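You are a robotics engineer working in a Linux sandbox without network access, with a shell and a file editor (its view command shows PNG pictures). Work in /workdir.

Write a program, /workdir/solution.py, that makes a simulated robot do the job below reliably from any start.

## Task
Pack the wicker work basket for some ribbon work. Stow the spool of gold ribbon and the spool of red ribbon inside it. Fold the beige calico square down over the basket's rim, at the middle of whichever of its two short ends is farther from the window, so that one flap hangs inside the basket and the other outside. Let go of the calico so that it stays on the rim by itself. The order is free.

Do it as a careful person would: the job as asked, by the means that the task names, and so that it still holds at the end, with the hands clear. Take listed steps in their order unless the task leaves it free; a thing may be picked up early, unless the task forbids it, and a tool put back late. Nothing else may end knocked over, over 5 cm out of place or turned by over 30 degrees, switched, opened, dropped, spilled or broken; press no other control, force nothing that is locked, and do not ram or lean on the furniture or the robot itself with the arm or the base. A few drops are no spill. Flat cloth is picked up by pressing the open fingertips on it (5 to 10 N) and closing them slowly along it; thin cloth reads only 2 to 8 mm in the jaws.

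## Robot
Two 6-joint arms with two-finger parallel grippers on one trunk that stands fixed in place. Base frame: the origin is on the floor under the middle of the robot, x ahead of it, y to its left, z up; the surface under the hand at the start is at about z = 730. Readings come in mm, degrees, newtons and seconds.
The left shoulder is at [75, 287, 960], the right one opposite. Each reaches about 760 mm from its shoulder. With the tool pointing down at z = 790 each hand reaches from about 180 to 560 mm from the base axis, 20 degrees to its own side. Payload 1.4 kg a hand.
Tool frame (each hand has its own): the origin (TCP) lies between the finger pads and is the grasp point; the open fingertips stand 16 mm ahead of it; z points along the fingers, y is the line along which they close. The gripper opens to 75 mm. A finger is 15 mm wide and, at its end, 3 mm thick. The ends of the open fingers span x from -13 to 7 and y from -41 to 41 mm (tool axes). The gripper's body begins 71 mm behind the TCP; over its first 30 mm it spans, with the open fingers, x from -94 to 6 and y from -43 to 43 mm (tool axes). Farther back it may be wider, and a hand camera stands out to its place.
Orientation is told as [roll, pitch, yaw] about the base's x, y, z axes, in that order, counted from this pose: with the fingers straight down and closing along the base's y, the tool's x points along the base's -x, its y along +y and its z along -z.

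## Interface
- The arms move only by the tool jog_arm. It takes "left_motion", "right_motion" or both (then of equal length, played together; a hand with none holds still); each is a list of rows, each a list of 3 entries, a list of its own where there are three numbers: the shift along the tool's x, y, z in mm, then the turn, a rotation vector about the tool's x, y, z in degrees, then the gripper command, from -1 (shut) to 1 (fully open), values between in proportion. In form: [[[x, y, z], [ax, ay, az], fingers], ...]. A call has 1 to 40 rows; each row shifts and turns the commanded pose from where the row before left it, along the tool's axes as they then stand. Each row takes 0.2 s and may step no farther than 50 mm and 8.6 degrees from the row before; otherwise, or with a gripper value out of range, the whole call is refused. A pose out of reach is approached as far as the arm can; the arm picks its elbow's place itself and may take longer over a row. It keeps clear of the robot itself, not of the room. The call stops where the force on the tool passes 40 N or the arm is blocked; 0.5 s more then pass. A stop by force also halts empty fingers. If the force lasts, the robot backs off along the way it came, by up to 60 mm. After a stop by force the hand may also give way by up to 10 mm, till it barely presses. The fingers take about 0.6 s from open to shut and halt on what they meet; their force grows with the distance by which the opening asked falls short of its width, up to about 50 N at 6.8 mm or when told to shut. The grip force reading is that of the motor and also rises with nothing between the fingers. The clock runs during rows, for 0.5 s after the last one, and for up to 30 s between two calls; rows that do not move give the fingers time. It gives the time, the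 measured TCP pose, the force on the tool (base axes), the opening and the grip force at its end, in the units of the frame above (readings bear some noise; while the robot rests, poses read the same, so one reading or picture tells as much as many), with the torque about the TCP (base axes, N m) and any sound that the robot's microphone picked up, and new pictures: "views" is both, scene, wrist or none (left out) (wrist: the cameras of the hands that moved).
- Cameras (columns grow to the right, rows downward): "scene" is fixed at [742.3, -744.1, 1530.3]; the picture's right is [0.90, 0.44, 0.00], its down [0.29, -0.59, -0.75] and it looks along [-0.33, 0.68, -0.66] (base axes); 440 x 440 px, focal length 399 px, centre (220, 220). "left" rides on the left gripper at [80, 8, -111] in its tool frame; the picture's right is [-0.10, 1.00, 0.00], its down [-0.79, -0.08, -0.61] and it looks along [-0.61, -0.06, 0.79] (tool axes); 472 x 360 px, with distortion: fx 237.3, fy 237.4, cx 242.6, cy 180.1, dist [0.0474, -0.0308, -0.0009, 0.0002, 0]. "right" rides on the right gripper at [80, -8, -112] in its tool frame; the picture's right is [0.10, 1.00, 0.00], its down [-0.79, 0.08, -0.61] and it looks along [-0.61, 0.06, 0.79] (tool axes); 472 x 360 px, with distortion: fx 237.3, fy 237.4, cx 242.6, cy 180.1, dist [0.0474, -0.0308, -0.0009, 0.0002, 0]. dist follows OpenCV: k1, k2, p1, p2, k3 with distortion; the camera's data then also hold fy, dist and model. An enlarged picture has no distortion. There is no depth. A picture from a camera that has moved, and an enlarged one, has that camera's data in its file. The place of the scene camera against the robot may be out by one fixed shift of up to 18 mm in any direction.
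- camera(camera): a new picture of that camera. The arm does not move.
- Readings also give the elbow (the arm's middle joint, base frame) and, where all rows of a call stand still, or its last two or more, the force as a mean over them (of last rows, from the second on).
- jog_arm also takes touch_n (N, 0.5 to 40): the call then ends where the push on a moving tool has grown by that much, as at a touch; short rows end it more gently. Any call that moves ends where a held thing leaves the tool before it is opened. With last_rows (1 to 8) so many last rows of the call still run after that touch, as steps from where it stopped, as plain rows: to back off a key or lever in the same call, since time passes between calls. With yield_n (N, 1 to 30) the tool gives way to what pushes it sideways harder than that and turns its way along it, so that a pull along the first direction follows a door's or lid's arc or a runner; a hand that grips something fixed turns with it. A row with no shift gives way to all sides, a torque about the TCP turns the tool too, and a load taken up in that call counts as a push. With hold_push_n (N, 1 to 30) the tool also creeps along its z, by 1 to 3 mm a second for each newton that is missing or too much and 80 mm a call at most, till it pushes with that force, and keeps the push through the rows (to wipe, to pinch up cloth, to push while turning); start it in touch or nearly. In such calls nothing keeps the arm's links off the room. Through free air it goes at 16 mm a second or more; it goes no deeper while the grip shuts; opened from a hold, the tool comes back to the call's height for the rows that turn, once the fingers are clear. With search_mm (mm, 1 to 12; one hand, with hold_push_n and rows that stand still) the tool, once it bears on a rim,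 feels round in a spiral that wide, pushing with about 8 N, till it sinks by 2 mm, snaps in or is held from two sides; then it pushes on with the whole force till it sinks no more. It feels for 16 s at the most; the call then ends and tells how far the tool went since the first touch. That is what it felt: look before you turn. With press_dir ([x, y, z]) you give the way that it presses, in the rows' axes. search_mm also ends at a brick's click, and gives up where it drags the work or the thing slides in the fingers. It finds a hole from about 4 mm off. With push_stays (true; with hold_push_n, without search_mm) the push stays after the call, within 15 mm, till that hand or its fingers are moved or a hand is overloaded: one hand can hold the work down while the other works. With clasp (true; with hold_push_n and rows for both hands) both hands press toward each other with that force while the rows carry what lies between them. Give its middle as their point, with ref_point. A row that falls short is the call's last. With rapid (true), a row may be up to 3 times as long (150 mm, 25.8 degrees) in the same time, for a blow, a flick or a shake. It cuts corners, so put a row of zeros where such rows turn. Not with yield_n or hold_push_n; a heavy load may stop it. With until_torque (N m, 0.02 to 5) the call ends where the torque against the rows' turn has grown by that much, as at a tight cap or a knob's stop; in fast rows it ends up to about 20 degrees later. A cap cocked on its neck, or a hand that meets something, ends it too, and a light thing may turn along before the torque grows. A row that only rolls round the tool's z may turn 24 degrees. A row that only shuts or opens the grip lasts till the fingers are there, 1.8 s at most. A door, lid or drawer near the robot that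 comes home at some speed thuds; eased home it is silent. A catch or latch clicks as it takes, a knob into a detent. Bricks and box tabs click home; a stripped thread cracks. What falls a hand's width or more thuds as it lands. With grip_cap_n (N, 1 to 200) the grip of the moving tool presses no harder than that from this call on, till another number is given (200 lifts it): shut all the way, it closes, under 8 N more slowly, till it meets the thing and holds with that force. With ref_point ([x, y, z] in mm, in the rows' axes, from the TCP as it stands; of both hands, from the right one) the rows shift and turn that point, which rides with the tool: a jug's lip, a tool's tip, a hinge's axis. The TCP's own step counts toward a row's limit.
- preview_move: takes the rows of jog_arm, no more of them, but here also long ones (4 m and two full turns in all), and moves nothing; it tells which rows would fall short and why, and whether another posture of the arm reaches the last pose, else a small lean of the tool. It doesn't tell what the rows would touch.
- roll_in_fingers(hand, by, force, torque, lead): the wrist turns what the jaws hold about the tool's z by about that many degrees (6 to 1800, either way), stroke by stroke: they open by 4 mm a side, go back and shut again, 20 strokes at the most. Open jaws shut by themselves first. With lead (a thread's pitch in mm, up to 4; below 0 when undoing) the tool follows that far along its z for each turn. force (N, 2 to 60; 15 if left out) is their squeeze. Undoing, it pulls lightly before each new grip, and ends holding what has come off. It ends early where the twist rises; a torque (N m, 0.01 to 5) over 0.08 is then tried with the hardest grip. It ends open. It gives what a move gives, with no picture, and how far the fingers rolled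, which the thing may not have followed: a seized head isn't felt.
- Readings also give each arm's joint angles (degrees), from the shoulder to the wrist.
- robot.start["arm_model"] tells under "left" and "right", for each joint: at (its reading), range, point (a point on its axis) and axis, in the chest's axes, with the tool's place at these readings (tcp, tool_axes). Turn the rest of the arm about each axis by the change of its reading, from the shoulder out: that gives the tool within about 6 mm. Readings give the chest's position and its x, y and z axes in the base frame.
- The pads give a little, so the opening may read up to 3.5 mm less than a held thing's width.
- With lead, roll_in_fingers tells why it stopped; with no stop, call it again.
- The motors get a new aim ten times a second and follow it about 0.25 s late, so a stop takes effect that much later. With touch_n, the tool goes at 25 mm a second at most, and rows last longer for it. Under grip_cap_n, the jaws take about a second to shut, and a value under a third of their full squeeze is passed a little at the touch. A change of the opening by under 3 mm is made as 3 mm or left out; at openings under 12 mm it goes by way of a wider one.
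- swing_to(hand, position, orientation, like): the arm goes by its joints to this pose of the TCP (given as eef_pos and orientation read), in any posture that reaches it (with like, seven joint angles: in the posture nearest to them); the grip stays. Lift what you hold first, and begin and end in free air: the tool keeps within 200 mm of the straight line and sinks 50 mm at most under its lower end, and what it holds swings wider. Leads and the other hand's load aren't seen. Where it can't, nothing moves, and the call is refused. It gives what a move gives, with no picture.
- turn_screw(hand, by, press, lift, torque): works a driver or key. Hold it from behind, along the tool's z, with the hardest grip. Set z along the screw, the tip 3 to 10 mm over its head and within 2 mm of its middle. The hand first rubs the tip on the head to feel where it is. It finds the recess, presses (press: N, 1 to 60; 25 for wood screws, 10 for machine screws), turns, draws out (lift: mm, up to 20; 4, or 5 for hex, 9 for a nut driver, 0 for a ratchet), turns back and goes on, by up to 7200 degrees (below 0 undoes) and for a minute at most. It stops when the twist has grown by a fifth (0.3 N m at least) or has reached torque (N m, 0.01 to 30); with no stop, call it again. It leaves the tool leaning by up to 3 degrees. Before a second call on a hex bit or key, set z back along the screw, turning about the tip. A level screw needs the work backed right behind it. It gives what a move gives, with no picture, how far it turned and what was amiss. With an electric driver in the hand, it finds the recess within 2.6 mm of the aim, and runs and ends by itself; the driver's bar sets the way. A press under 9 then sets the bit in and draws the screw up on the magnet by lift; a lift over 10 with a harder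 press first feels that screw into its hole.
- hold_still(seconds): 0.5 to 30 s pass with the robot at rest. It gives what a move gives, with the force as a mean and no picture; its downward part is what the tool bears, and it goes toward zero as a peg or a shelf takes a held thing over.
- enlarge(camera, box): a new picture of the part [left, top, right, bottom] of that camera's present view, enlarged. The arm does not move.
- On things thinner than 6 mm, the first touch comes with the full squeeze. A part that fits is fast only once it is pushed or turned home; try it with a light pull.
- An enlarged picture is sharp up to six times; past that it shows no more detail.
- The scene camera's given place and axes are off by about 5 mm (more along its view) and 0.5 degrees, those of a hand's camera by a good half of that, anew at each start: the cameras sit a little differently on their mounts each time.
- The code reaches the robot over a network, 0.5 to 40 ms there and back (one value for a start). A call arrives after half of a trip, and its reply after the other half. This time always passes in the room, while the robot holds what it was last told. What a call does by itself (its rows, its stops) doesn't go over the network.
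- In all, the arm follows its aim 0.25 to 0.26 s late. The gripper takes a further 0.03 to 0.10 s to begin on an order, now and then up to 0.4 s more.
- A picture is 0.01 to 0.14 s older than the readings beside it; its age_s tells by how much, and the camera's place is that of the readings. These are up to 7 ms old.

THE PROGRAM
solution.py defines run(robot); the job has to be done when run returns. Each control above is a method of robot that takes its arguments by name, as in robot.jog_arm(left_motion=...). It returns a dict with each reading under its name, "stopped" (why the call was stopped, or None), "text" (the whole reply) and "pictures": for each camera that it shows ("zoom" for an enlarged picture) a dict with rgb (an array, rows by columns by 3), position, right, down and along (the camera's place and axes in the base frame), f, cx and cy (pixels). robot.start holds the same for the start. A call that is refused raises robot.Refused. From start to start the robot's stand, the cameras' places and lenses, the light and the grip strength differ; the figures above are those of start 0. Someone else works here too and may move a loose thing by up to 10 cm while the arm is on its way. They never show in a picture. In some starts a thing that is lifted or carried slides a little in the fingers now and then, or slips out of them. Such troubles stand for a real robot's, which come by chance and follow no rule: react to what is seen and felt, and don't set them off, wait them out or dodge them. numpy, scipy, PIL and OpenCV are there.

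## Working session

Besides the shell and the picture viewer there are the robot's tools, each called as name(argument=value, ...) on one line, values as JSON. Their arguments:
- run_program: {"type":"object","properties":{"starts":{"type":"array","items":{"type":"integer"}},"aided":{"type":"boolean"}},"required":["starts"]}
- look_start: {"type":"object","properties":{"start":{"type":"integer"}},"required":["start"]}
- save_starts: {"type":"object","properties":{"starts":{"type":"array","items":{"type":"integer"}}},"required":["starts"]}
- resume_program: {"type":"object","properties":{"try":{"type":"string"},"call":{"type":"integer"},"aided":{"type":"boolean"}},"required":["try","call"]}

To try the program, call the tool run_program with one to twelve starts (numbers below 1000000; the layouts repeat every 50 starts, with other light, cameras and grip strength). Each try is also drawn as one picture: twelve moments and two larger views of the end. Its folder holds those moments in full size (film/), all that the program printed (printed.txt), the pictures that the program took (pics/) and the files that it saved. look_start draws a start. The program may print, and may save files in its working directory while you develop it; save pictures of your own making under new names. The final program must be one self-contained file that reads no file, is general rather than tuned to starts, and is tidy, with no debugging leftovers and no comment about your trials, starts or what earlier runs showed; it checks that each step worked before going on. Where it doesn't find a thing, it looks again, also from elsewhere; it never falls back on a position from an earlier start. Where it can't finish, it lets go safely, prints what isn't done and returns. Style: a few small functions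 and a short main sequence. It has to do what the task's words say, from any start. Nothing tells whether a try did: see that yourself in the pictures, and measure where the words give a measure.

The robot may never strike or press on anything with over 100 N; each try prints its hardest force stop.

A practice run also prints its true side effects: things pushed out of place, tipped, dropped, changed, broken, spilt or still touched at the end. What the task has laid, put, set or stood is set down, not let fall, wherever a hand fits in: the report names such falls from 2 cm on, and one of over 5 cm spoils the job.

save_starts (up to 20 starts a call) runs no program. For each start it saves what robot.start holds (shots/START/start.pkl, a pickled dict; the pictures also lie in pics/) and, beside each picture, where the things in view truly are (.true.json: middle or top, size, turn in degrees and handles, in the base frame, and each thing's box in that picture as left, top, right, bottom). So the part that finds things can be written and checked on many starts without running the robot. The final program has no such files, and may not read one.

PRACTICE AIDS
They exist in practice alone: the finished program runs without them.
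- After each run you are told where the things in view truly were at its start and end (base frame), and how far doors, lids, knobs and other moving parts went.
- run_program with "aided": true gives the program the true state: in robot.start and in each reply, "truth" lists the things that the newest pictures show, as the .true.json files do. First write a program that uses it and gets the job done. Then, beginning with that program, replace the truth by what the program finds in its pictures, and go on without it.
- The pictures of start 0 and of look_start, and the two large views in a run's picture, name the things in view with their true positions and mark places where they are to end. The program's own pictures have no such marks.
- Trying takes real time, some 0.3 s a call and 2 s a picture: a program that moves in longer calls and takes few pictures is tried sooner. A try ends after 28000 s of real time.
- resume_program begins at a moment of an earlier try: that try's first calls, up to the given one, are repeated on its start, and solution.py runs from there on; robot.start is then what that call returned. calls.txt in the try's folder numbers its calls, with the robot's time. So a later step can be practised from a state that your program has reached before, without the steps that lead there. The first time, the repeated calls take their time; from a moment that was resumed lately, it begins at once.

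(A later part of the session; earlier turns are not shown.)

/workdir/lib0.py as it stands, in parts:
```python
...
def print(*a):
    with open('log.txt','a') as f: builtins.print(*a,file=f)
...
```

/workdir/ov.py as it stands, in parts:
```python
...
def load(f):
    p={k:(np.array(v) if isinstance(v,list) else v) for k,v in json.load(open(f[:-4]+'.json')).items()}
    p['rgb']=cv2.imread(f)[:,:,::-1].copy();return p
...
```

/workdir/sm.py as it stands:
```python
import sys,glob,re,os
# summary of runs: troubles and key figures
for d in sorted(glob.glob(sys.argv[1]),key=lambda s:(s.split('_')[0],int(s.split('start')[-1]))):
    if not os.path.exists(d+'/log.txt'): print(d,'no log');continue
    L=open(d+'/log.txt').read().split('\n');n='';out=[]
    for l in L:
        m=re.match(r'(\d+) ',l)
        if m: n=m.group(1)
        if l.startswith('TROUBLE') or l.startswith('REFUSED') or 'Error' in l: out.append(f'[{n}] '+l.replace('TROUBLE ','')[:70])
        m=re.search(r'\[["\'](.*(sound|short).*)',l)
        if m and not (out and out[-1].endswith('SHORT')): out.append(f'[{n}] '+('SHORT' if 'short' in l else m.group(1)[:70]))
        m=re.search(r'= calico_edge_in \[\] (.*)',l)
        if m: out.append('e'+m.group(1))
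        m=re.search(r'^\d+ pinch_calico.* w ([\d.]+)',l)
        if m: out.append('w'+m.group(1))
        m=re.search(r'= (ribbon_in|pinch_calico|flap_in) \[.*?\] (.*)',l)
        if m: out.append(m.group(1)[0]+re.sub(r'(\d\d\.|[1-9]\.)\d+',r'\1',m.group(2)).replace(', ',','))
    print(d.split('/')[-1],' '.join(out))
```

run_program(starts=[118,124,125,126,127,128,129,130,131,132], aided=true)

```text
start 118: the program ran to its end; ended at 233 s after 161 calls; force stops 0; side effects: none; picture: runs/058_start118/film.png
truly, at the start (base frame, mm): ribbon spool middle [606.0, -193.0, 765.0], turned 32.0 degrees; work basket middle [705.0, 60.0, 775.0], turned 0.0 degrees; ribbon spool middle [640.0, -85.0, 765.0], turned -90.0 degrees; calico square middle [410.0, 101.0, 731.0], its own corners [[304.0, 201.0, 731.0], [306.0, 7.0, 732.0], [503.0, 8.0, 733.0], [501.0, 201.0, 732.0]], 100% lying open; woven pouch middle [393.0, -447.0, 747.0]; dotted lining middle [365.0, -578.0, 733.0], its own corners [[267.0, -512.0, 733.0], [368.0, -690.0, 734.0], [453.0, -621.0, 736.0], [373.0, -489.0, 746.0]], 100% lying open; gold strap end middle [370.0, -338.0, 732.0]; gold strap middle [484.0, -352.0, 760.0]; woven pouch middle [465.0, -326.0, 748.0]; flowered ribbon end middle [551.0, -518.0, 734.0]
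truly, at the end (base frame, mm): ribbon spool middle [765.0, 35.0, 774.0], turned 54.0 degrees; work basket middle [693.0, 45.0, 775.0], turned -7.0 degrees; ribbon spool middle [695.0, 82.0, 774.0], turned -46.0 degrees; calico square middle [553.0, 82.0, 780.0], its own corners [[528.0, 104.0, 731.0], [496.0, 46.0, 732.0], [557.0, 33.0, 770.0], [577.0, 65.0, 742.0]], 24% lying open; dotted lining middle [365.0, -578.0, 733.0], its own corners [[267.0, -512.0, 733.0], [368.0, -690.0, 734.0], [453.0, -621.0, 736.0], [373.0, -489.0, 746.0]], 100% lying open; woven pouch middle [393.0, -447.0, 747.0]; sponge middle [-60.0, 690.0, 816.0]; pressing board middle [425.0, 490.0, 741.0], turned -90.0 degrees; gold strap end middle [370.0, -338.0, 732.0]; gold strap middle [484.0, -352.0, 760.0]; spray bottle middle [-50.0, 880.0, 935.0], turned -90.0 degrees; iron heat dial middle [450.0, 840.0, 817.0], turned to 0.0 degrees (shut 0.0, open 270.0); woven pouch middle [465.0, -326.0, 747.0]; flowered ribbon end middle [551.0, -518.0, 734.0]
truly, parts that move: iron heat dial turns from 0 (shut) to 270 (open) degrees: 0 at the start, 0 to 0 on the way, 0 at the end
done: calico on the rim
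done: gold spool in the basket
done: red spool in the basket
done: basket back in its place

start 124: the program ran to its end; ended at 477 s after 320 calls; force stops 0; side effects: tag was pushed out of place; picture: runs/058_start124/film.png
truly, at the start (base frame, mm): ribbon spool middle [606.0, -193.0, 765.0], turned 32.0 degrees; work basket middle [705.0, 60.0, 775.0], turned 0.0 degrees; ribbon spool middle [640.0, -85.0, 765.0], turned -90.0 degrees; calico square middle [410.0, 101.0, 731.0], its own corners [[304.0, 201.0, 731.0], [306.0, 7.0, 732.0], [503.0, 8.0, 733.0], [501.0, 201.0, 732.0]], 100% lying open; woven pouch middle [393.0, -447.0, 747.0]; dotted lining middle [365.0, -578.0, 733.0], its own corners [[267.0, -512.0, 733.0], [368.0, -690.0, 734.0], [453.0, -621.0, 736.0], [373.0, -489.0, 746.0]], 100% lying open; gold strap end middle [370.0, -338.0, 732.0]; gold strap middle [484.0, -352.0, 760.0]; woven pouch middle [465.0, -326.0, 748.0]; flowered ribbon end middle [551.0, -518.0, 734.0]; leather tag middle [605.0, 244.0, 731.0], turned -82.0 degrees
truly, at the end (base frame, mm): ribbon spool middle [788.0, 26.0, 775.0], turned 73.0 degrees; work basket middle [698.0, 70.0, 775.0], turned 0.0 degrees; ribbon spool middle [646.0, 61.0, 772.0], turned 59.0 degrees; calico square middle [560.0, 77.0, 784.0], its own corners [[525.0, 98.0, 730.0], [537.0, 44.0, 731.0], [579.0, -1.0, 750.0], [592.0, 150.0, 754.0]], 25% lying open; dotted lining middle [365.0, -578.0, 733.0], its own corners [[267.0, -512.0, 733.0], [368.0, -690.0, 734.0], [453.0, -621.0, 736.0], [373.0, -489.0, 746.0]], 100% lying open; sponge middle [-60.0, 690.0, 816.0]; woven pouch middle [393.0, -447.0, 747.0]; pressing board middle [425.0, 490.0, 741.0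], turned -90.0 degrees; gold strap end middle [370.0, -338.0, 732.0]; spray bottle middle [-50.0, 880.0, 935.0], turned -90.0 degrees; iron heat dial middle [450.0, 840.0, 817.0], turned to 0.0 degrees (shut 0.0, open 270.0); gold strap middle [484.0, -352.0, 760.0]; woven pouch middle [465.0, -326.0, 747.0]; flowered ribbon end middle [551.0, -518.0, 734.0]; iron middle [435.0, 840.0, 814.0], turned 0.0 degrees
truly, parts that move: iron heat dial turns from 0 (shut) to 270 (open) degrees: 0 at the start, 0 to 0 on the way, 0 at the end; eyelet press ram slides from 0 (shut) to 22 (open) mm: -0 at the start, -0 to -0 on the way, -0 at the end
done: calico on the rim
done: gold spool in the basket
done: red spool in the basket
done: basket back in its place

start 125: the program ran to its end; ended at 254 s after 179 calls; force stops 0; side effects: none; picture: runs/058_start125/film.png
truly, at the start (base frame, mm): ribbon spool middle [556.0, -143.0, 765.0], turned 32.0 degrees; work basket middle [655.0, 110.0, 775.0], turned 0.0 degrees; ribbon spool middle [590.0, -35.0, 765.0], turned -90.0 degrees; calico square middle [360.0, 151.0, 731.0], its own corners [[254.0, 251.0, 731.0], [256.0, 57.0, 732.0], [453.0, 58.0, 733.0], [451.0, 251.0, 732.0]], 100% lying open; woven pouch middle [343.0, -397.0, 747.0]; dotted lining middle [315.0, -528.0, 733.0], its own corners [[217.0, -462.0, 733.0], [318.0, -640.0, 734.0], [403.0, -571.0, 736.0], [323.0, -439.0, 746.0]], 100% lying open; gold strap end middle [320.0, -288.0, 732.0]; gold strap middle [434.0, -302.0, 760.0]; woven pouch middle [415.0, -276.0, 748.0]; flowered ribbon end middle [501.0, -468.0, 734.0]; leather tag middle [555.0, 294.0, 731.0], turned -82.0 degrees; flowered ribbon middle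 [564.0, -483.0, 734.0]; crochet hook middle [510.0, -116.0, 732.0], turned -90.0 degrees; leather tag middle [607.0, 290.0, 731.0], turned -91.0 degrees
truly, at the end (base frame, mm): ribbon spool middle [694.0, 81.0, 774.0], turned 39.0 degrees; work basket middle [646.0, 121.0, 775.0], turned 5.0 degrees; ribbon spool middle [590.0, 143.0, 773.0], turned -64.0 degrees; calico square middle [518.0, 91.0, 781.0], its own corners [[492.0, 198.0, 753.0], [498.0, 9.0, 731.0], [595.0, 37.0, 774.0], [553.0, 177.0, 741.0]], 36% lying open; dotted lining middle [315.0, -528.0, 733.0], its own corners [[217.0, -462.0, 733.0], [318.0, -640.0, 734.0], [403.0, -571.0, 736.0], [323.0, -439.0, 746.0]], 100% lying open; woven pouch middle [343.0, -397.0, 747.0]; pressing board middle [375.0, 540.0, 741.0], turned -90.0 degrees; gold strap end middle [320.0, -288.0, 732.0]; sponge middle [-110.0, 740.0, 816.0]; flowered ribbon end middle [501.0, -468.0, 734.0]; gold strap middle [434.0, -302.0, 760.0]; woven pouch middle [415.0, -276.0, 747.0]; flowered ribbon middle [564.0, -483.0, 734.0]
truly, parts that move: iron heat dial turns from 0 (shut) to 270 (open) degrees: 0 at the start, 0 to 0 on the way, 0 at the end
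done: calico on the rim
done: gold spool in the basket
done: red spool in the basket
done: basket back in its place

start 126: the program ran to its end; ended at 226 s after 156 calls; force stops 0; side effects: none; picture: runs/058_start126/film.png
truly, at the start (base frame, mm): ribbon spool middle [556.0, -193.0, 765.0], turned 32.0 degrees; work basket middle [655.0, 60.0, 775.0], turned 0.0 degrees; ribbon spool middle [590.0, -85.0, 765.0], turned -90.0 degrees; calico square middle [360.0, 101.0, 731.0], its own corners [[254.0, 201.0, 731.0], [256.0, 7.0, 732.0], [453.0, 8.0, 733.0], [451.0, 201.0, 732.0]], 100% lying open; woven pouch middle [343.0, -447.0, 747.0]; dotted lining middle [315.0, -578.0, 733.0], its own corners [[217.0, -512.0, 733.0], [318.0, -690.0, 734.0], [403.0, -621.0, 736.0], [323.0, -489.0, 746.0]], 100% lying open; gold strap end middle [320.0, -338.0, 732.0]; gold strap middle [434.0, -352.0, 760.0]; woven pouch middle [415.0, -326.0, 748.0]; flowered ribbon end middle [501.0, -518.0, 734.0]; flowered ribbon middle [564.0, -533.0, 734.0]; gold ribbon middle [477.0, -208.0, 731.0]; leather tag middle [555.0, 244.0, 731.0], turned -82.0 degrees
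truly, at the end (base frame, mm): ribbon spool middle [723.0, 24.0, 775.0], turned 56.0 degrees; work basket middle [646.0, 51.0, 775.0], turned -3.0 degrees; ribbon spool middle [603.0, 93.0, 773.0], turned -45.0 degrees; calico square middle [506.0, 63.0, 784.0], its own corners [[497.0, 98.0, 734.0], [466.0, 32.0, 731.0], [542.0, -26.0, 780.0], [528.0, 132.0, 747.0]], 25% lying open; dotted lining middle [315.0, -578.0, 733.0], its own corners [[217.0, -512.0, 733.0], [318.0, -690.0, 734.0], [403.0, -621.0, 736.0], [323.0, -489.0, 746.0]], 100% lying open; woven pouch middle [343.0, -447.0, 747.0]; pressing board middle [375.0, 490.0, 741.0], turned -90.0 degrees; gold strap end middle [320.0, -338.0, 732.0]; sponge middle [-110.0, 690.0, 816.0]; gold strap middle [434.0, -352.0, 760.0]; iron heat dial middle [400.0, 840.0, 817.0], turned to 0.0 degrees (shut 0.0, open 270.0); woven pouch middle [415.0, -326.0, 747.0]; flowered ribbon end middle [501.0, -518.0, 734.0]; iron middle [385.0, 840.0, 814.0], turned 0.0 degrees; heatproof iron rest middle [385.0, 840.0, 734.0], turned -90.0 degrees; spray bottle middle [-100.0, 880.0, 935.0], turned -90.0 degrees
truly, parts that move: iron heat dial turns from 0 (shut) to 270 (open) degrees: 0 at the start, 0 to 0 on the way, 0 at the end; eyelet press lever turns from 0 (shut) to 40 (open) degrees: -0 at the start, -0 to -0 on the way, -0 at the end
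done: calico on the rim
done: gold spool in the basket
done: red spool in the basket
done: basket back in its place

start 127: the program ran to its end; ended at 243 s after 174 calls; force stops 0; side effects: none; picture: runs/058_start127/film.png
truly, at the start (base frame, mm): ribbon spool middle [506.0, -93.0, 765.0], turned 32.0 degrees; work basket middle [605.0, 160.0, 775.0], turned 0.0 degrees; ribbon spool middle [540.0, 15.0, 765.0], turned -90.0 degrees; calico square middle [310.0, 201.0, 731.0], its own corners [[204.0, 301.0, 731.0], [206.0, 107.0, 732.0], [403.0, 108.0, 733.0], [401.0, 301.0, 732.0]], 100% lying open; woven pouch middle [293.0, -347.0, 747.0]; dotted lining middle [265.0, -478.0, 733.0], its own corners [[167.0, -412.0, 733.0], [268.0, -590.0, 734.0], [353.0, -521.0, 736.0], [273.0, -389.0, 746.0]], 100% lying open; gold strap middle [384.0, -252.0, 760.0]; flowered ribbon end middle [451.0, -418.0, 734.0]; gold strap end middle [270.0, -238.0, 732.0]; woven pouch middle [365.0, -226.0, 748.0]; flowered ribbon middle [514.0, -433.0, 734.0]; leather tag middle [505.0, 344.0, 731.0], turned -82.0 degrees; crochet hook middle [460.0, -66.0, 732.0], turned -90.0 degrees; leather tag middle [557.0, 340.0, 731.0], turned -91.0 degrees; gold ribbon middle [427.0, -108.0, 731.0]; sparkly teal yarn hank middle [594.0, -276.0, 734.0]
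truly, at the end (base frame, mm): ribbon spool middle [639.0, 146.0, 775.0], turned 68.0 degrees; work basket middle [599.0, 149.0, 775.0], turned -3.0 degrees; ribbon spool middle [529.0, 131.0, 773.0], turned -68.0 degrees; calico square middle [456.0, 150.0, 783.0], its own corners [[453.0, 179.0, 731.0], [400.0, 102.0, 732.0], [463.0, 155.0, 798.0], [473.0, 183.0, 738.0]], 20% lying open; dotted lining middle [265.0, -478.0, 733.0], its own corners [[167.0, -412.0, 733.0], [268.0, -590.0, 734.0], [353.0, -521.0, 736.0], [273.0, -389.0, 746.0]], 100% lying open; pressing board middle [325.0, 590.0, 741.0], turned -90.0 degrees; woven pouch middle [293.0, -347.0, 747.0]; flowered ribbon end middle [451.0, -417.0, 734.0]; gold strap end middle [270.0, -238.0, 732.0]; gold strap middle [384.0, -252.0, 760.0]; binder clip arm middle [534.0, -584.0, 741.0], turned to -0.0 degrees (shut 0.0, open 34.0); flowered ribbon middle [514.0, -433.0, 734.0]; leather tag middle [505.0, 344.0, 731.0], turned -82.0 degrees; woven pouch middle [365.0, -226.0, 747.0]
truly, parts that move: eyelet press lever turns from 0 (shut) to 40 (open) degrees: -0 at the start, -0 to -0 on the way, -0 at the end; eyelet press ram slides from 0 (shut) to 22 (open) mm: -0 at the start, -0 to -0 on the way, -0 at the end; binder clip arm turns from 0 (shut) to 34 (open) degrees: -0 at the start, -0 to -0 on the way, -0 at the end
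done: calico on the rim
done: gold spool in the basket
done: red spool in the basket
done: basket back in its place

start 128: the program ran to its end; ended at 231 s after 157 calls; force stops 0; side effects: none; picture: runs/058_start128/film.png
truly, at the start (base frame, mm): ribbon spool middle [606.0, -143.0, 765.0], turned 32.0 degrees; work basket middle [705.0, 110.0, 775.0], turned 0.0 degrees; ribbon spool middle [640.0, -35.0, 765.0], turned -90.0 degrees; calico square middle [410.0, 151.0, 731.0], its own corners [[304.0, 251.0, 731.0], [306.0, 57.0, 732.0], [503.0, 58.0, 733.0], [501.0, 251.0, 732.0]], 100% lying open; woven pouch middle [393.0, -397.0, 747.0]; dotted lining middle [365.0, -528.0, 733.0], its own corners [[267.0, -462.0, 733.0], [368.0, -640.0, 734.0], [453.0, -571.0, 736.0], [373.0, -439.0, 746.0]], 100% lying open; gold strap end middle [370.0, -288.0, 732.0]; gold strap middle [484.0, -302.0, 760.0]; woven pouch middle [465.0, -276.0, 748.0]; flowered ribbon end middle [551.0, -468.0, 734.0]; flowered ribbon middle [614.0, -483.0, 734.0]; leather tag middle [605.0, 294.0, 731.0], turned -82.0 degrees
truly, at the end (base frame, mm): ribbon spool middle [773.0, 93.0, 774.0], turned 74.0 degrees; work basket middle [704.0, 102.0, 775.0], turned -1.0 degrees; ribbon spool middle [648.0, 87.0, 773.0], turned -81.0 degrees; calico square middle [562.0, 125.0, 781.0], its own corners [[575.0, 179.0, 739.0], [505.0, 78.0, 734.0], [569.0, 63.0, 772.0], [606.0, 182.0, 739.0]], 25% lying open; dotted lining middle [365.0, -528.0, 733.0], its own corners [[267.0, -462.0, 733.0], [368.0, -640.0, 734.0], [453.0, -571.0, 736.0], [373.0, -439.0, 746.0]], 100% lying open; pressing board middle [425.0, 540.0, 741.0], turned -90.0 degrees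; woven pouch middle [393.0, -397.0, 747.0]; gold strap end middle [370.0, -288.0, 732.0]
done: calico on the rim
done: gold spool in the basket
done: red spool in the basket
done: basket back in its place

start 129: the program ran to its end; ended at 214 s after 151 calls; force stops 0; side effects: none; picture: runs/058_start129/film.png
truly, at the start (base frame, mm): ribbon spool middle [556.0, -93.0, 765.0], turned 32.0 degrees; work basket middle [655.0, 160.0, 775.0], turned 0.0 degrees; ribbon spool middle [590.0, 15.0, 765.0], turned -90.0 degrees; calico square middle [360.0, 201.0, 731.0], its own corners [[254.0, 301.0, 731.0], [256.0, 107.0, 732.0], [453.0, 108.0, 733.0], [451.0, 301.0, 732.0]], 100% lying open; woven pouch middle [343.0, -347.0, 747.0]; dotted lining middle [315.0, -478.0, 733.0], its own corners [[217.0, -412.0, 733.0], [318.0, -590.0, 734.0], [403.0, -521.0, 736.0], [323.0, -389.0, 746.0]], 100% lying open; gold strap end middle [320.0, -238.0, 732.0]; gold strap middle [434.0, -252.0, 760.0]; flowered ribbon end middle [501.0, -418.0, 734.0]; woven pouch middle [415.0, -226.0, 748.0]; flowered ribbon middle [564.0, -433.0, 734.0]; leather tag middle [555.0, 344.0, 731.0], turned -82.0 degrees; crochet hook middle [510.0, -66.0, 732.0], turned -90.0 degrees; gold ribbon middle [477.0, -108.0, 731.0]
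truly, at the end (base frame, mm): ribbon spool middle [715.0, 178.0, 775.0], turned 55.0 degrees; work basket middle [646.0, 159.0, 775.0], turned 8.0 degrees; ribbon spool middle [594.0, 129.0, 773.0], turned -82.0 degrees; calico square middle [516.0, 120.0, 781.0], its own corners [[480.0, 191.0, 731.0], [499.0, 47.0, 731.0], [586.0, 69.0, 773.0], [523.0, 212.0, 739.0]], 30% lying open; dotted lining middle [315.0, -478.0, 733.0], its own corners [[217.0, -412.0, 733.0], [318.0, -590.0, 734.0], [403.0, -521.0, 736.0], [323.0, -389.0, 746.0]], 100% lying open; pressing board middle [375.0, 590.0, 741.0], turned -90.0 degrees; woven pouch middle [343.0, -347.0, 747.0]; sponge middle [-110.0, 790.0, 816.0]; gold strap end middle [320.0, -238.0, 732.0]; flowered ribbon end middle [501.0, -418.0, 734.0]
truly, parts that move: eyelet press ram slides from 0 (shut) to 22 (open) mm: -0 at the start, -0 to -0 on the way, -0 at the end
done: calico on the rim
done: gold spool in the basket
done: red spool in the basket
done: basket back in its place

start 130: the program ran to its end; ended at 246 s after 169 calls; force stops 0; side effects: none; picture: runs/058_start130/film.png
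truly, at the start (base frame, mm): ribbon spool middle [556.0, -143.0, 765.0], turned 32.0 degrees; work basket middle [655.0, 110.0, 775.0], turned 0.0 degrees; ribbon spool middle [590.0, -35.0, 765.0], turned -90.0 degrees; calico square middle [360.0, 151.0, 731.0], its own corners [[254.0, 251.0, 731.0], [256.0, 57.0, 732.0], [453.0, 58.0, 733.0], [451.0, 251.0, 732.0]], 100% lying open; woven pouch middle [343.0, -397.0, 747.0]; dotted lining middle [315.0, -528.0, 733.0], its own corners [[217.0, -462.0, 733.0], [318.0, -640.0, 734.0], [403.0, -571.0, 736.0], [323.0, -439.0, 746.0]], 100% lying open; gold strap end middle [320.0, -288.0, 732.0]; gold strap middle [434.0, -302.0, 760.0]; woven pouch middle [415.0, -276.0, 748.0]; flowered ribbon end middle [501.0, -468.0, 734.0]; flowered ribbon middle [564.0, -483.0, 734.0]; leather tag middle [555.0, 294.0, 731.0], turned -82.0 degrees; crochet hook middle [510.0, -116.0, 732.0], turned -90.0 degrees; gold ribbon middle [477.0, -158.0, 731.0]; leather tag middle [607.0, 290.0, 731.0], turned -91.0 degrees
truly, at the end (base frame, mm): ribbon spool middle [721.0, 104.0, 774.0], turned 91.0 degrees; work basket middle [649.0, 113.0, 775.0], turned 5.0 degrees; ribbon spool middle [637.0, 91.0, 774.0], turned -70.0 degrees; calico square middle [511.0, 103.0, 784.0], its own corners [[465.0, 160.0, 731.0], [502.0, 29.0, 733.0], [539.0, 26.0, 754.0], [513.0, 165.0, 761.0]], 25% lying open; dotted lining middle [315.0, -528.0, 733.0], its own corners [[217.0, -462.0, 733.0], [318.0, -640.0, 734.0], [403.0, -571.0, 736.0], [323.0, -439.0, 746.0]], 100% lying open; pressing board middle [375.0, 540.0, 741.0], turned -90.0 degrees; woven pouch middle [343.0, -397.0, 747.0]; gold strap end middle [320.0, -288.0,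 732.0]; flowered ribbon end middle [501.0, -468.0, 734.0]; gold strap middle [434.0, -302.0, 760.0]; iron heat dial middle [400.0, 890.0, 817.0], turned to 0.0 degrees (shut 0.0, open 270.0); woven pouch middle [415.0, -276.0, 747.0]
truly, parts that move: iron heat dial turns from 0 (shut) to 270 (open) degrees: 0 at the start, 0 to 0 on the way, 0 at the end
done: calico on the rim
done: gold spool in the basket
done: red spool in the basket
done: basket back in its place

start 131: the program ran to its end; ended at 223 s after 155 calls; force stops 0; side effects: none; picture: runs/058_start131/film.png
truly, at the start (base frame, mm): ribbon spool middle [556.0, -193.0, 765.0], turned 32.0 degrees; work basket middle [655.0, 60.0, 775.0], turned 0.0 degrees; ribbon spool middle [590.0, -85.0, 765.0], turned -90.0 degrees; calico square middle [360.0, 101.0, 731.0], its own corners [[254.0, 201.0, 731.0], [256.0, 7.0, 732.0], [453.0, 8.0, 733.0], [451.0, 201.0, 732.0]], 100% lying open; woven pouch middle [343.0, -447.0, 747.0]; dotted lining middle [315.0, -578.0, 733.0], its own corners [[217.0, -512.0, 733.0], [318.0, -690.0, 734.0], [403.0, -621.0, 736.0], [323.0, -489.0, 746.0]], 100% lying open; gold strap end middle [320.0, -338.0, 732.0]; gold strap middle [434.0, -352.0, 760.0]; woven pouch middle [415.0, -326.0, 748.0]; flowered ribbon end middle [501.0, -518.0, 734.0]; flowered ribbon middle [564.0, -533.0, 734.0]; gold ribbon middle [477.0, -208.0, 731.0]; leather tag middle [555.0, 244.0, 731.0], turned -82.0 degrees
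truly, at the end (base frame, mm): ribbon spool middle [722.0, 19.0, 775.0], turned 65.0 degrees; work basket middle [646.0, 45.0, 775.0], turned -2.0 degrees; ribbon spool middle [601.0, 84.0, 773.0], turned -48.0 degrees; calico square middle [503.0, 49.0, 780.0], its own corners [[477.0, 134.0, 731.0], [460.0, -2.0, 732.0], [514.0, -14.0, 761.0], [544.0, 126.0, 739.0]], 27% lying open; dotted lining middle [315.0, -578.0, 733.0], its own corners [[217.0, -512.0, 733.0], [318.0, -690.0, 734.0], [403.0, -621.0, 736.0], [323.0, -489.0, 746.0]], 100% lying open; woven pouch middle [343.0, -447.0, 747.0]; pressing board middle [375.0, 490.0, 741.0], turned -90.0 degrees; gold strap end middle [320.0, -338.0, 732.0]; gold strap middle [434.0, -352.0, 760.0]; iron heat dial middle [400.0, 840.0, 817.0], turned to 0.0 degrees (shut 0.0, open 270.0); woven pouch middle [415.0, -326.0, 747.0]; flowered ribbon end middle [501.0, -518.0, 734.0]; iron middle [385.0, 840.0, 814.0], turned 0.0 degrees; heatproof iron rest middle [385.0, 840.0, 734.0], turned -90.0 degrees
truly, parts that move: iron heat dial turns from 0 (shut) to 270 (open) degrees: 0 at the start, 0 to 0 on the way, 0 at the end; eyelet press lever turns from 0 (shut) to 40 (open) degrees: -0 at the start, -0 to -0 on the way, -0 at the end
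done: calico on the rim
done: gold spool in the basket
done: red spool in the basket
done: basket back in its place

start 132: the program ran to its end; ended at 222 s after 167 calls; force stops 0; side effects: none; picture: runs/058_start132/film.png
truly, at the start (base frame, mm): ribbon spool middle [506.0, -93.0, 765.0], turned 32.0 degrees; work basket middle [605.0, 160.0, 775.0], turned 0.0 degrees; ribbon spool middle [540.0, 15.0, 765.0], turned -90.0 degrees; calico square middle [310.0, 201.0, 731.0], its own corners [[204.0, 301.0, 731.0], [206.0, 107.0, 732.0], [403.0, 108.0, 733.0], [401.0, 301.0, 732.0]], 100% lying open; woven pouch middle [293.0, -347.0, 747.0]; dotted lining middle [265.0, -478.0, 733.0], its own corners [[167.0, -412.0, 733.0], [268.0, -590.0, 734.0], [353.0, -521.0, 736.0], [273.0, -389.0, 746.0]], 100% lying open; gold strap middle [384.0, -252.0, 760.0]; flowered ribbon end middle [451.0, -418.0, 734.0]; gold strap end middle [270.0, -238.0, 732.0]; woven pouch middle [365.0, -226.0, 748.0]; leather tag middle [505.0, 344.0, 731.0], turned -82.0 degrees; flowered ribbon middle [514.0, -433.0, 734.0]; leather tag middle [557.0, 340.0, 731.0], turned -91.0 degrees; leather tag middle [599.0, 336.0, 731.0], turned -100.0 degrees; crochet hook middle [460.0, -66.0, 732.0], turned -90.0 degrees; sparkly teal yarn hank middle [594.0, -276.0, 734.0]
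truly, at the end (base frame, mm): ribbon spool middle [649.0, 119.0, 774.0], turned 70.0 degrees; work basket middle [606.0, 153.0, 775.0], turned -4.0 degrees; ribbon spool middle [534.0, 135.0, 773.0], turned -72.0 degrees; calico square middle [462.0, 173.0, 783.0], its own corners [[435.0, 201.0, 733.0], [418.0, 109.0, 731.0], [481.0, 91.0, 755.0], [483.0, 235.0, 770.0]], 27% lying open; dotted lining middle [265.0, -478.0, 733.0], its own corners [[167.0, -412.0, 733.0], [268.0, -590.0, 734.0], [353.0, -521.0, 736.0], [273.0, -389.0, 746.0]], 100% lying open; pressing board middle [325.0, 590.0, 741.0], turned -90.0 degrees; woven pouch middle [293.0, -347.0, 747.0]; flowered ribbon end middle [451.0, -417.0, 734.0]; gold strap end middle [270.0, -238.0, 732.0]; gold strap middle [384.0, -252.0, 760.0]; binder clip arm middle [534.0, -584.0, 741.0], turned to -0.0 degrees (shut 0.0, open 34.0); flowered ribbon middle [514.0, -433.0, 734.0]; woven pouch middle [365.0, -226.0, 747.0]
truly, parts that move: eyelet press lever turns from 0 (shut) to 40 (open) degrees: -0 at the start, -0 to -0 on the way, -0 at the end; binder clip arm turns from 0 (shut) to 34 (open) degrees: -0 at the start, -0 to -0 on the way, -0 at the end
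done: calico on the rim
done: gold spool in the basket
done: red spool in the basket
done: basket back in its place
```

```bash
cd /workdir && cp final_057.py solution.py; python3 sm.py 'runs/058_*'
```

```text
058_start118 e43 w1.4 e48 p158 f144. r[0.85,-2.] r[0.919,-2.] f154.
058_start124 e52 e46 w1.9 e35 p145 f168. r[0.836,0.0] [89] stopped in row 7 (right hand): the held thing left the tool; the comma r[0.876,4.] [107] stopped in row 8 (right hand): the held thing left the tool; the comma r[0.803,0.0] [128] stopped in row 1 (right hand): the held thing left the tool; the comma r[0.827,-2.] [183] the spool has moved r[0.895,0.0] [219] stopped in row 9 (right hand): the held thing left the tool; the comma r[0.998,24.] f102.
058_start125 e44 w1.9 e40 p150 f112. r[0.85,0.0] [97] SHORT [112] the spool has moved [121] no spool stands where it was seen r[0.929,-2.] f116.
058_start126 e42 w1.7 e47 p157 f132. r[0.845,-6.] r[0.921,-2.] f116.
058_start127 e43 w0.0 e48 [34] the pinch took no cloth f60. e45 w1.6 e33 p143 f130. r[0.867,0.0] r[0.921,-2.] f102.
058_start128 e36 e44 w1.6 e44 p154 f128. r[0.802,-4.] r[0.895,0.0] f130.
058_start129 e45 w5.3 e45 p155 f88. r[0.745,-6.] r[0.914,-4.] f108.
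058_start130 e42 w6.8 e61 p171 f98. r[0.768,-4.] r[0.911,0.0] f96.
058_start131 e44 w1.4 e54 p164 f110. r[0.857,-2.] r[0.901,0.0] f102.
058_start132 e58 e46 w1.6 e33 p143 f108. r[0.773,-4.] r[0.931,-2.] f94.
```

```bash
cd /workdir && cat tr.py | head -30; python3 tr.py runs/058_start124 | cut -c1-200 | head -70
```

```text
import sys,glob,pickle,numpy as np
last={}
for f in sorted(glob.glob(sys.argv[1]+'/p*.pkl')):
    d=pickle.load(open(f,'rb'));s=[]
    for o in d.get('truth') or []:
        if o['name'] in('ribbon spool','work basket'): s.append((o['name'][:1],*np.int32(o['centre']).tolist()))
    if len(s)==3 and (not last or max(np.abs(np.array(a[1:])-b[1:]).max() for a,b in zip(sorted(s),last))>4): print(f[-7:-4],d['tag'][:50],s);last=sorted(s)
001 scene<search<find_spool<align_scene_camera<survey [('r', 606, -193, 765), ('w', 705, 60, 775), ('r', 640, -85, 765)]
031 scene<search<find_basket<slide_basket<bring_basket [('r', 606, -193, 765), ('w', 448, 76, 775), ('r', 640, -85, 765)]
036 scene<search<find_spool<stow_spool<attempt [('r', 597, -171, 768), ('w', 448, 76, 775), ('r', 640, -85, 765)]
043 scene<search<find_spool<stow_spool<attempt [('r', 607, -179, 766), ('w', 448, 76, 775), ('r', 640, -85, 765)]
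050 scene<bare_share<_bs2<check_basket<place_spool [('r', 596, -181, 837), ('w', 448, 76, 775), ('r', 640, -85, 765)]
051 scene<search<find_spool<stow_spool<attempt [('r', 639, -226, 769), ('w', 448, 76, 775), ('r', 640, -85, 765)]
064 scene<bare_share<_bs2<check_basket<place_spool [('r', 612, -232, 871), ('w', 448, 76, 775), ('r', 640, -85, 765)]
065 scene<bare_share<_bs2<check_basket<place_spool [('r', 470, 33, 890), ('w', 448, 76, 775), ('r', 640, -85, 765)]
066 picture<place_spool<stow_spool<attempt [('r', 470, 33, 775), ('w', 448, 76, 775), ('r', 640, -85, 765)]
071 picture<sight_spool<pick_spool<g<stow_spool [('r', 470, 33, 775), ('w', 448, 76, 775), ('r', 643, -58, 765)]
072 picture<sight_spool<pick_spool<g<stow_spool [('r', 470, 33, 775), ('w', 448, 76, 775), ('r', 649, 6, 765)]
079 scene<search<find_basket<slide_basket<bring_basket [('r', 494, 106, 775), ('w', 466, 145, 776), ('r', 649, 6, 765)]
084 scene<search<find_spool<stow_spool<attempt [('r', 494, 106, 775), ('w', 466, 145, 776), ('r', 670, -72, 764)]
088 scene<bare_share<_bs2<check_basket<place_spool [('r', 494, 106, 775), ('w', 466, 145, 776), ('r', 649, -82, 858)]
089 scene<bare_share<_bs2<check_basket<place_spool [('r', 494, 106, 775), ('w', 466, 145, 776), ('r', 425, 169, 881)]
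090 picture<place_spool<stow_spool<attempt [('r', 482, 104, 775), ('w', 455, 144, 775), ('r', 413, 160, 772)]
094 scene<search<find_basket<slide_basket<return_baske [('r', 774, 68, 775), ('w', 689, 104, 775), ('r', 639, 94, 772)]
097 scene<search<find_basket<slide_basket<return_baske [('r', 778, 25, 775), ('w', 691, 67, 775), ('r', 640, 60, 772)]
107 scene<search<find_basket<centre_calico<attempt [('r', 788, 26, 775), ('w', 698, 70, 775), ('r', 646, 61, 772)]
```

View /workdir/runs/058_start124/film.png

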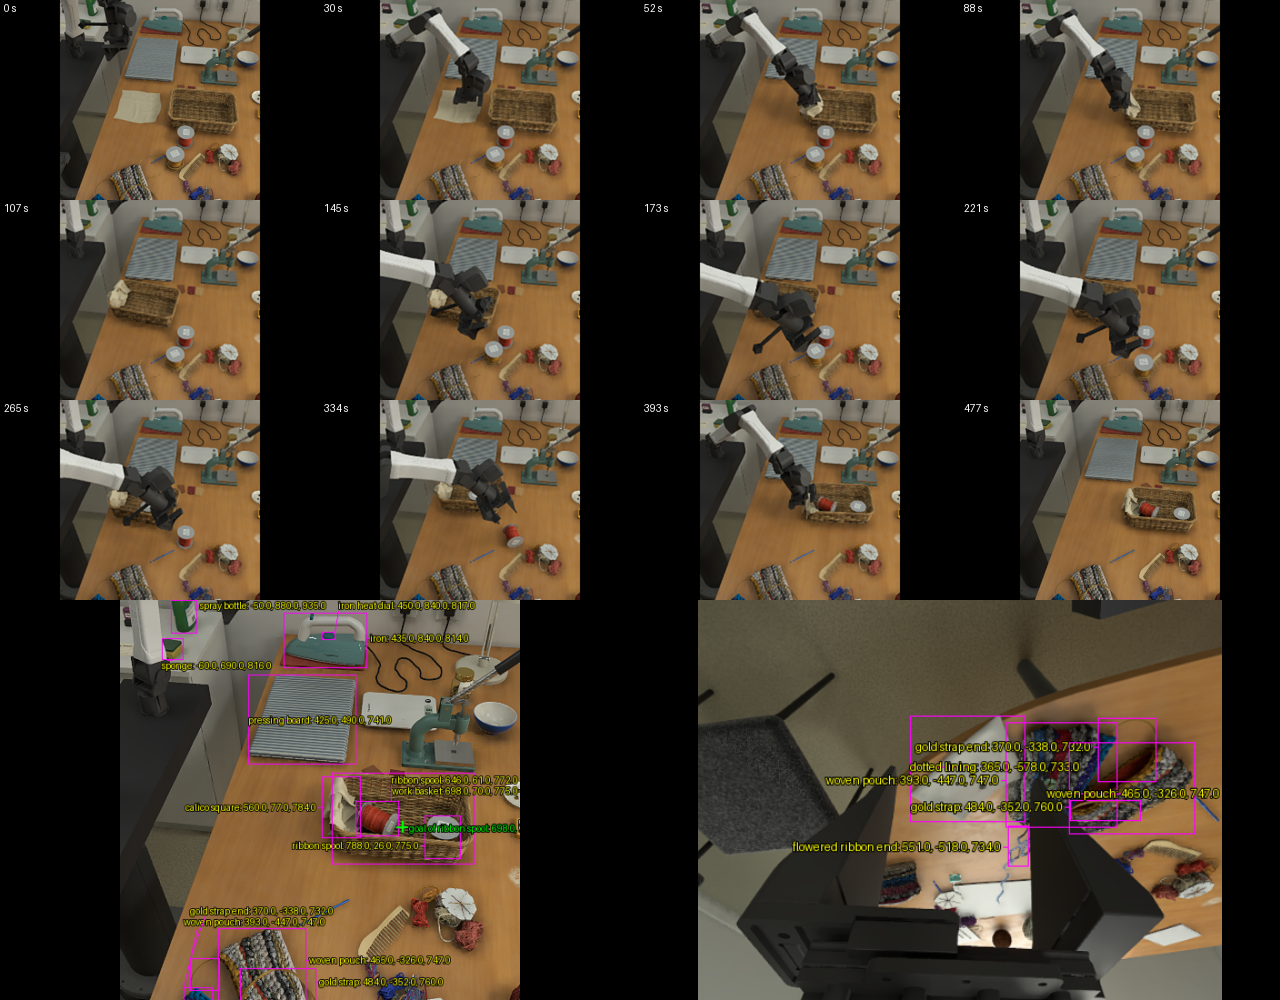

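```bash
cd /workdir && grep -n "pick_spool\|TROUBLE\|place_spool" runs/058_start124/log.txt | grep -v "pic \|sight_spool" | cut -d: -f2- | sed 's/<g<stow_spool<attempt//; s/<stow_spool//; s/ q \[.*\] / /' | cut -c1-215 | head -48; python3 - <<'E'
import pickle,glob,numpy as np
last=None
for f in sorted(glob.glob('runs/058_start124/p*.pkl')):
    d=pickle.load(open(f,'rb'))
    t=[np.int32(o['centre'][:2]).tolist() for o in d.get('truth') or [] if o['name']=='leather tag']
    if t and t!=last: print(f[-7:-4],d['cam'][0],t,end='; ');last=t
E
```

```text
82 move<arrive<pick_spool<g r t 120.7 n 9 [568.1, -203.9, 797.6] [-0.2, -32.9, 10.9] F [-0.6, -0.3, 2.7] w 75.1 0.1  
83 move<arrive<pick_spool<g r t 121.5 n 1 [563.9, -204.8, 793.2] [-0.1, -32.3, 10.9] F [0.9, 1.7, 1.4] w 75.1 0.0  
85 move<arrive<pick_spool<g r t 123.2 n 6 [600.0, -198.1, 791.0] [-0.1, -31.6, 10.9] F [-8.7, -1.8, 0.7] w 75.1 0.1  
86 move<arrive<pick_spool<g r t 124.0 n 1 [600.9, -198.2, 791.8] [0.1, -31.5, 10.8] F [0.1, 0.9, 0.4] w 75.1 0.0  
87 move<arrive<pick_spool<g r t 124.7 n 1 [602.1, -196.9, 792.3] [-0.1, -31.7, 10.6] F [-3.5, -1.5, 0.3] w 75.1 0.0  
88 fingers<pick_spool<g r t 126.9 n 5 [603.4, -196.6, 792.9] [0.1, -32.0, 10.7] F [1.1, 0.1, 0.2] w 67.5 16.9  
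89 move<pick_spool<g r t 129.2 n 9 [592.9, -199.6, 866.1] [0.2, -30.9, 10.6] F [-3.9, 0.9, -1.0] w 49.7 0.0 stopped in row 7 (right hand): the held thing left the tool; the commanded pose is now the measured one 
TROUBLE stopped in row 7 (right hand): the held thing left the tool; the commanded pose is now the measured one
102 move<arrive<pick_spool<g r t 150.2 n 8 [558.6, -171.6, 810.2] [0.5, -33.1, -7.3] F [-0.5, 0.4, 1.8] w 74.5 0.0  
103 move<arrive<pick_spool<g r t 151.1 n 2 [553.8, -171.8, 797.3] [-0.2, -32.2, -7.0] F [-3.5, -2.0, 2.4] w 74.5 0.1  
105 move<arrive<pick_spool<g r t 152.9 n 6 [595.8, -176.4, 797.1] [-0.2, -32.3, -7.3] F [-7.8, -1.2, 0.6] w 74.5 0.1  
106 fingers<pick_spool<g r t 155.1 n 5 [595.9, -176.2, 797.2] [-0.3, -31.9, -7.2] F [-2.6, -0.7, 0.8] w 67.5 10.4  
107 move<pick_spool<g r t 158.0 n 9 [581.6, -178.3, 888.8] [-0.4, -30.7, -6.9] F [-5.0, -1.9, -1.2] w 44.6 0.1 stopped in row 8 (right hand): the held thing left the tool; the commanded pose is now the measured one 
TROUBLE stopped in row 8 (right hand): the held thing left the tool; the commanded pose is now the measured one
120 move<arrive<pick_spool<g r t 177.8 n 9 [573.3, -203.5, 803.1] [-0.4, -32.6, 32.4] F [0.5, 0.9, 1.2] w 74.5 0.0  
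121 move<arrive<pick_spool<g r t 178.7 n 2 [568.2, -206.9, 794.8] [-0.2, -32.1, 32.1] F [2.1, 0.9, 1.1] w 74.5 0.1  
123 move<arrive<pick_spool<g r t 180.5 n 6 [601.2, -187.9, 792.3] [0.4, -32.0, 32.0] F [-9.9, -1.8, 0.9] w 74.5 0.1  
124 move<arrive<pick_spool<g r t 181.2 n 1 [606.2, -184.3, 796.3] [0.3, -32.1, 32.1] F [-6.4, -0.4, 1.5] w 74.5 0.1  
125 fingers<pick_spool<g r t 183.2 n 5 [606.0, -183.4, 796.1] [0.1, -32.0, 31.9] F [-3.9, -1.1, 1.8] w 68.3 12.7  
126 move<pick_spool<g r t 185.5 n 9 [588.2, -188.8, 897.9] [1.1, -29.8, 31.3] F [-5.4, -0.6, -3.6] w 69.1 0.9  
      = pick_spool ['gold'] [('right', 32, 32, 0, True), [-0.4, -3.6, 4.7]]
128 move<arrive<place_spool r t 186.4 n 15 [588.9, -186.2, 902.2] [0.7, -30.5, 31.6] F [8.9, 1.0, 1.8] w 57.0 0.0 stopped in row 1 (right hand): the held thing left the tool; the commanded pose is now the measured o
TROUBLE stopped in row 1 (right hand): the held thing left the tool; the commanded pose is now the measured one
153 move<arrive<pick_spool<g r t 226.1 n 9 [597.8, -232.4, 806.8] [-0.3, -33.0, 7.6] F [-0.8, 0.0, 2.5] w 74.8 0.1  
154 move<arrive<pick_spool<g r t 227.0 n 2 [594.7, -233.2, 797.6] [-0.2, -31.9, 7.4] F [0.6, 0.2, 1.3] w 74.8 0.1  
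156 move<arrive<pick_spool<g r t 228.8 n 6 [635.1, -228.7, 794.5] [-0.2, -31.9, 7.3] F [-9.0, -1.6, 0.1] w 74.8 0.0  
157 move<arrive<pick_spool<g r t 229.6 n 1 [637.4, -229.0, 798.4] [0.0, -32.0, 7.1] F [-6.5, -0.4, 1.8] w 74.8 0.1  
158 fingers<pick_spool<g r t 231.7 n 5 [637.5, -228.9, 798.4] [0.1, -32.0, 6.9] F [-4.5, -0.7, 0.7] w 67.8 10.0  
159 move<pick_spool<g r t 234.0 n 9 [611.5, -231.9, 901.4] [0.1, -29.6, 7.0] F [-0.2, -0.7, -2.8] w 67.8 9.8  
      = pick_spool ['gold'] [('right', 7, 32, 0, True), [0.3, -3.8, 7.5]]
161 move<arrive<place_spool r t 238.0 n 17 [474.4, 35.5, 932.4] [-1.0, -27.3, 39.9] F [-6.9, -5.4, -3.6] w 67.8 10.5  
162 move<arrive<place_spool r t 239.2 n 2 [471.6, 35.3, 925.7] [-0.1, -26.2, 39.7] F [-9.6, -8.2, -3.1] w 67.8 9.9  
163 move<place_spool<attempt r t 245.1 n 27 [471.3, 36.7, 920.2] [0.0, -25.7, 39.6] F [-6.6, -5.8, -3.3] w 67.2 14.1  
165 move<arrive<place_spool r t 247.3 n 8 [475.5, 42.1, 839.3] [0.0, -26.1, 39.7] F [-0.3, 0.3, 0.9] w 67.2 14.0  
166 move<arrive<place_spool r t 248.0 n 1 [475.0, 39.6, 834.6] [0.0, -25.9, 39.6] F [0.0, 1.5, 1.2] w 67.2 14.4  
167 move<arrive<place_spool r t 249.6 n 5 [476.0, 39.7, 809.8] [0.0, -26.2, 39.5] F [3.2, 1.2, 0.9] w 67.2 14.5  
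168 fingers<place_spool<attempt r t 250.7 n 3 [476.1, 40.3, 809.4] [0.0, -26.3, 39.5] F [-0.4, 1.1, 1.1] w 75.1 0.1  
169 move<place_spool<attempt r t 253.4 n 11 [446.1, 15.1, 886.7] [0.0, -26.1, 39.5] F [4.7, 4.2, 0.5] w 75.1 0.1  
171 move<park<place_spool r t 254.8 n 3 [442.9, 10.8, 923.5] [0.0, -25.1, 39.5] F [2.3, 1.6, -1.9] w 75.1 0.0  
172 move<travel<park<place_spool r t 258.8 n 17 [195.9, -545.9, 1002.5] [1.1, -0.7, -20.5] F [-3.1, 5.2, -2.5] w 75.1 0.1  
TROUBLE the spool has moved
213 move<arrive<pick_spool<g r t 311.4 n 11 [616.7, -10.0, 810.3] [0.3, -53.2, 27.1] F [0.1, 0.1, 2.1] w 75.1 0.0  
214 move<arrive<pick_spool<g r t 312.3 n 2 [612.0, -11.1, 795.1] [0.1, -52.3, 27.2] F [0.2, 0.1, 1.6] w 75.1 0.1  
216 move<arrive<pick_spool<g r t 314.1 n 6 [648.3, 7.1, 791.1] [0.1, -51.9, 27.2] F [-13.1, -7.3, 2.4] w 75.1 0.0  
217 move<arrive<pick_spool<g r t 314.9 n 1 [650.5, 6.5, 793.6] [0.2, -51.6, 27.4] F [-3.5, -2.5, 0.7] w 75.1 0.1  
218 fingers<pick_spool<g r t 317.0 n 5 [650.6, 6.4, 793.7] [-0.2, -51.6, 27.8] F [-7.7, -3.1, 0.4] w 67.8 10.5  
219 move<pick_spool<g r t 319.8 n 9 [635.6, -2.3, 894.6] [-0.2, -51.1, 27.8] F [-5.8, -2.0, -1.2] w 48.6 0.1 stopped in row 9 (right hand): the held thing left the tool; the commanded pose is now the measured one 
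TROUBLE stopped in row 9 (right hand): the held thing left the tool; the commanded pose is now the measured one
017 l [[605, 244], [657, 240], [699, 236]]; 053 l [[605, 244]]; 065 s [[605, 244], [657, 240], [699, 236]]; 073 r [[605, 244]]; 078 s [[605, 244], [657, 240], [699, 236]]; 083 r [[657, 240]]; 089 s [[605, 244], [657, 240], [699, 236]]; 096 s [[636, 264], [692, 255], [737, 242]]; 
```

```bash
cd /workdir && cat plan_mc.py; python3 - <<'E'
import pickle,glob,numpy as np
S={}
for f in sorted(glob.glob('runs/058_start124/p0[0-3]*.pkl')):
    for o in pickle.load(open(f,'rb')).get('truth') or []:
        c=np.array(o['centre'])-[705,60,0]
        if -480<c[0]<330 and -330<c[1]<420 and c[2]>700: S.setdefault((o['name'],round(c[0],-1),round(c[1],-1)),(c.round().tolist(),o.get('size'),o.get('turn',o.get('yaw'))))
for k,v in S.items():
    if k[0] not in('work basket','calico square','ribbon spool'): print(k[0],v)
E
```

```text
import time,pickle,sys
from multiprocessing import Pool
exec(''.join(open('src/'+f).read() for f in('head.py','arm.py','see.py','job.py')))
class R: start=pickle.load(open('shots/0/start.pkl','rb'))
LAY=dict(A=(705,60),B=(705,110),C=(655,60),D=(655,110),E=(655,160),F=(605,160))
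def one(seed):
    r=np.random.default_rng(seed);name='ABCDEF'[seed%6];x,y=LAY[name]
    b=Bench(R);b.first_seen=b.basket=Basket([x,y],0)
    b.spools={'gold':(np.array([x-99,y-253,765.]),UP),'red':(np.array([x-65,y-145,765.]),UP)}
    who=['basket','gold','red'][(seed//6)%3];mv=r.uniform(40,100)*heading(r.uniform(0,360));out=[];bad=False
    def shove(c):
        o='red' if c=='gold' else 'gold';m=b.spools[c][0]
        for k in range(50):
            n=m+mv/50
            if b.basket.outside(n)<30 or (o not in b.stowed and apart(n,b.spools[o][0])<69): break
            m=n
        b.spools[c]=m,UP
    if who=='basket':
        for k in range(50):
            n=Basket(b.basket.centre+mv/50,0)
            if min(n.outside(m) for m,_ in b.spools.values())<30: break
            b.basket=n
    early=r.random()<.4
    if early and who!='basket': shove(who)
    t=time.time()
    for c in('gold','red'):
        for again in range(2):
            for _ in range(3):
                p=place_for_packing(b,c)
                if p is b.basket: break
                b.home=b.home or b.basket;b.basket=Basket(p.centre+[r.normal(0,6),r.normal(4,11),0],p.yaw+r.normal(0,3));out.append((int(p.centre[0]-x),int(p.centre[1]-y)))
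            if again==0 and who==c and not early: shove(c);out.append('shove')
            else: break
        k,g,ru,_=plan_pick(b,c)
        if g is None: pickle.dump((b.basket.centre,b.basket.yaw,b.first_seen.centre,b.spools,b.stowed,c),open(f'/tmp/fail{seed}.pkl','wb'));out.append(('at',np.int32(b.basket.centre[:2]).tolist(),round(b.basket.yaw),{k:np.int32(v[:2]).tolist() for k,v in b.stowed.items()}))
        try: _,h,_,m=plan_place(b,c,g);b.stowed[c]=b.basket.local(m)+[*r.normal(0,8,2),0];pl=h.tilt
        except Exception as e: pl='FAIL';b.stowed[c]=np.zeros(3);bad=True
        out.append((c[0],round(k),g and (g.arm.side[0],g.tilt,ru),pl));bad|=k>110 or len(out)>7
    return bad,f'{seed} {name} {who} {np.int32(mv[:2])} {out} {np.int32(b.spools[who][0][:2]) if who!="basket" else ""} {time.time()-t:.0f}s'
seeds=eval(sys.argv[1])
with Pool() as P: res=P.map(one,seeds)
print(sum(b for b,_ in res),'bad of',len(res),sum('FAIL' in s for _,s in res),'fail')
for i,(b,s) in enumerate(res):
    if b or i<12: print(s)
gold ribbon ([-178.0, -268.0, 731.0], None, None)
crochet hook ([-145.0, -226.0, 732.0], [75.0, 92.0, 5.0], -90.0)
weaving comb ([-29.0, -258.0, 732.0], [135.0, 98.0, 4.0], -90.0)
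rust-red yarn hank ([40.0, -210.0, 739.0], None, None)
leather tag ([-100.0, 184.0, 731.0], [62.0, 38.0, 3.0], -82.0)
leather tag ([-48.0, 180.0, 731.0], [62.0, 38.0, 3.0], -91.0)
leather tag ([-6.0, 176.0, 731.0], [62.0, 38.0, 3.0], -100.0)
yarn strand ([51.0, -150.0, 731.0], None, None)
mustard-yellow yarn hank ([65.0, -162.0, 737.0], [32.0, 40.0, 15.0], -90.0)
flecked grey yarn hank ([85.0, -180.0, 743.0], [33.0, 27.0, 26.0], -90.0)
```

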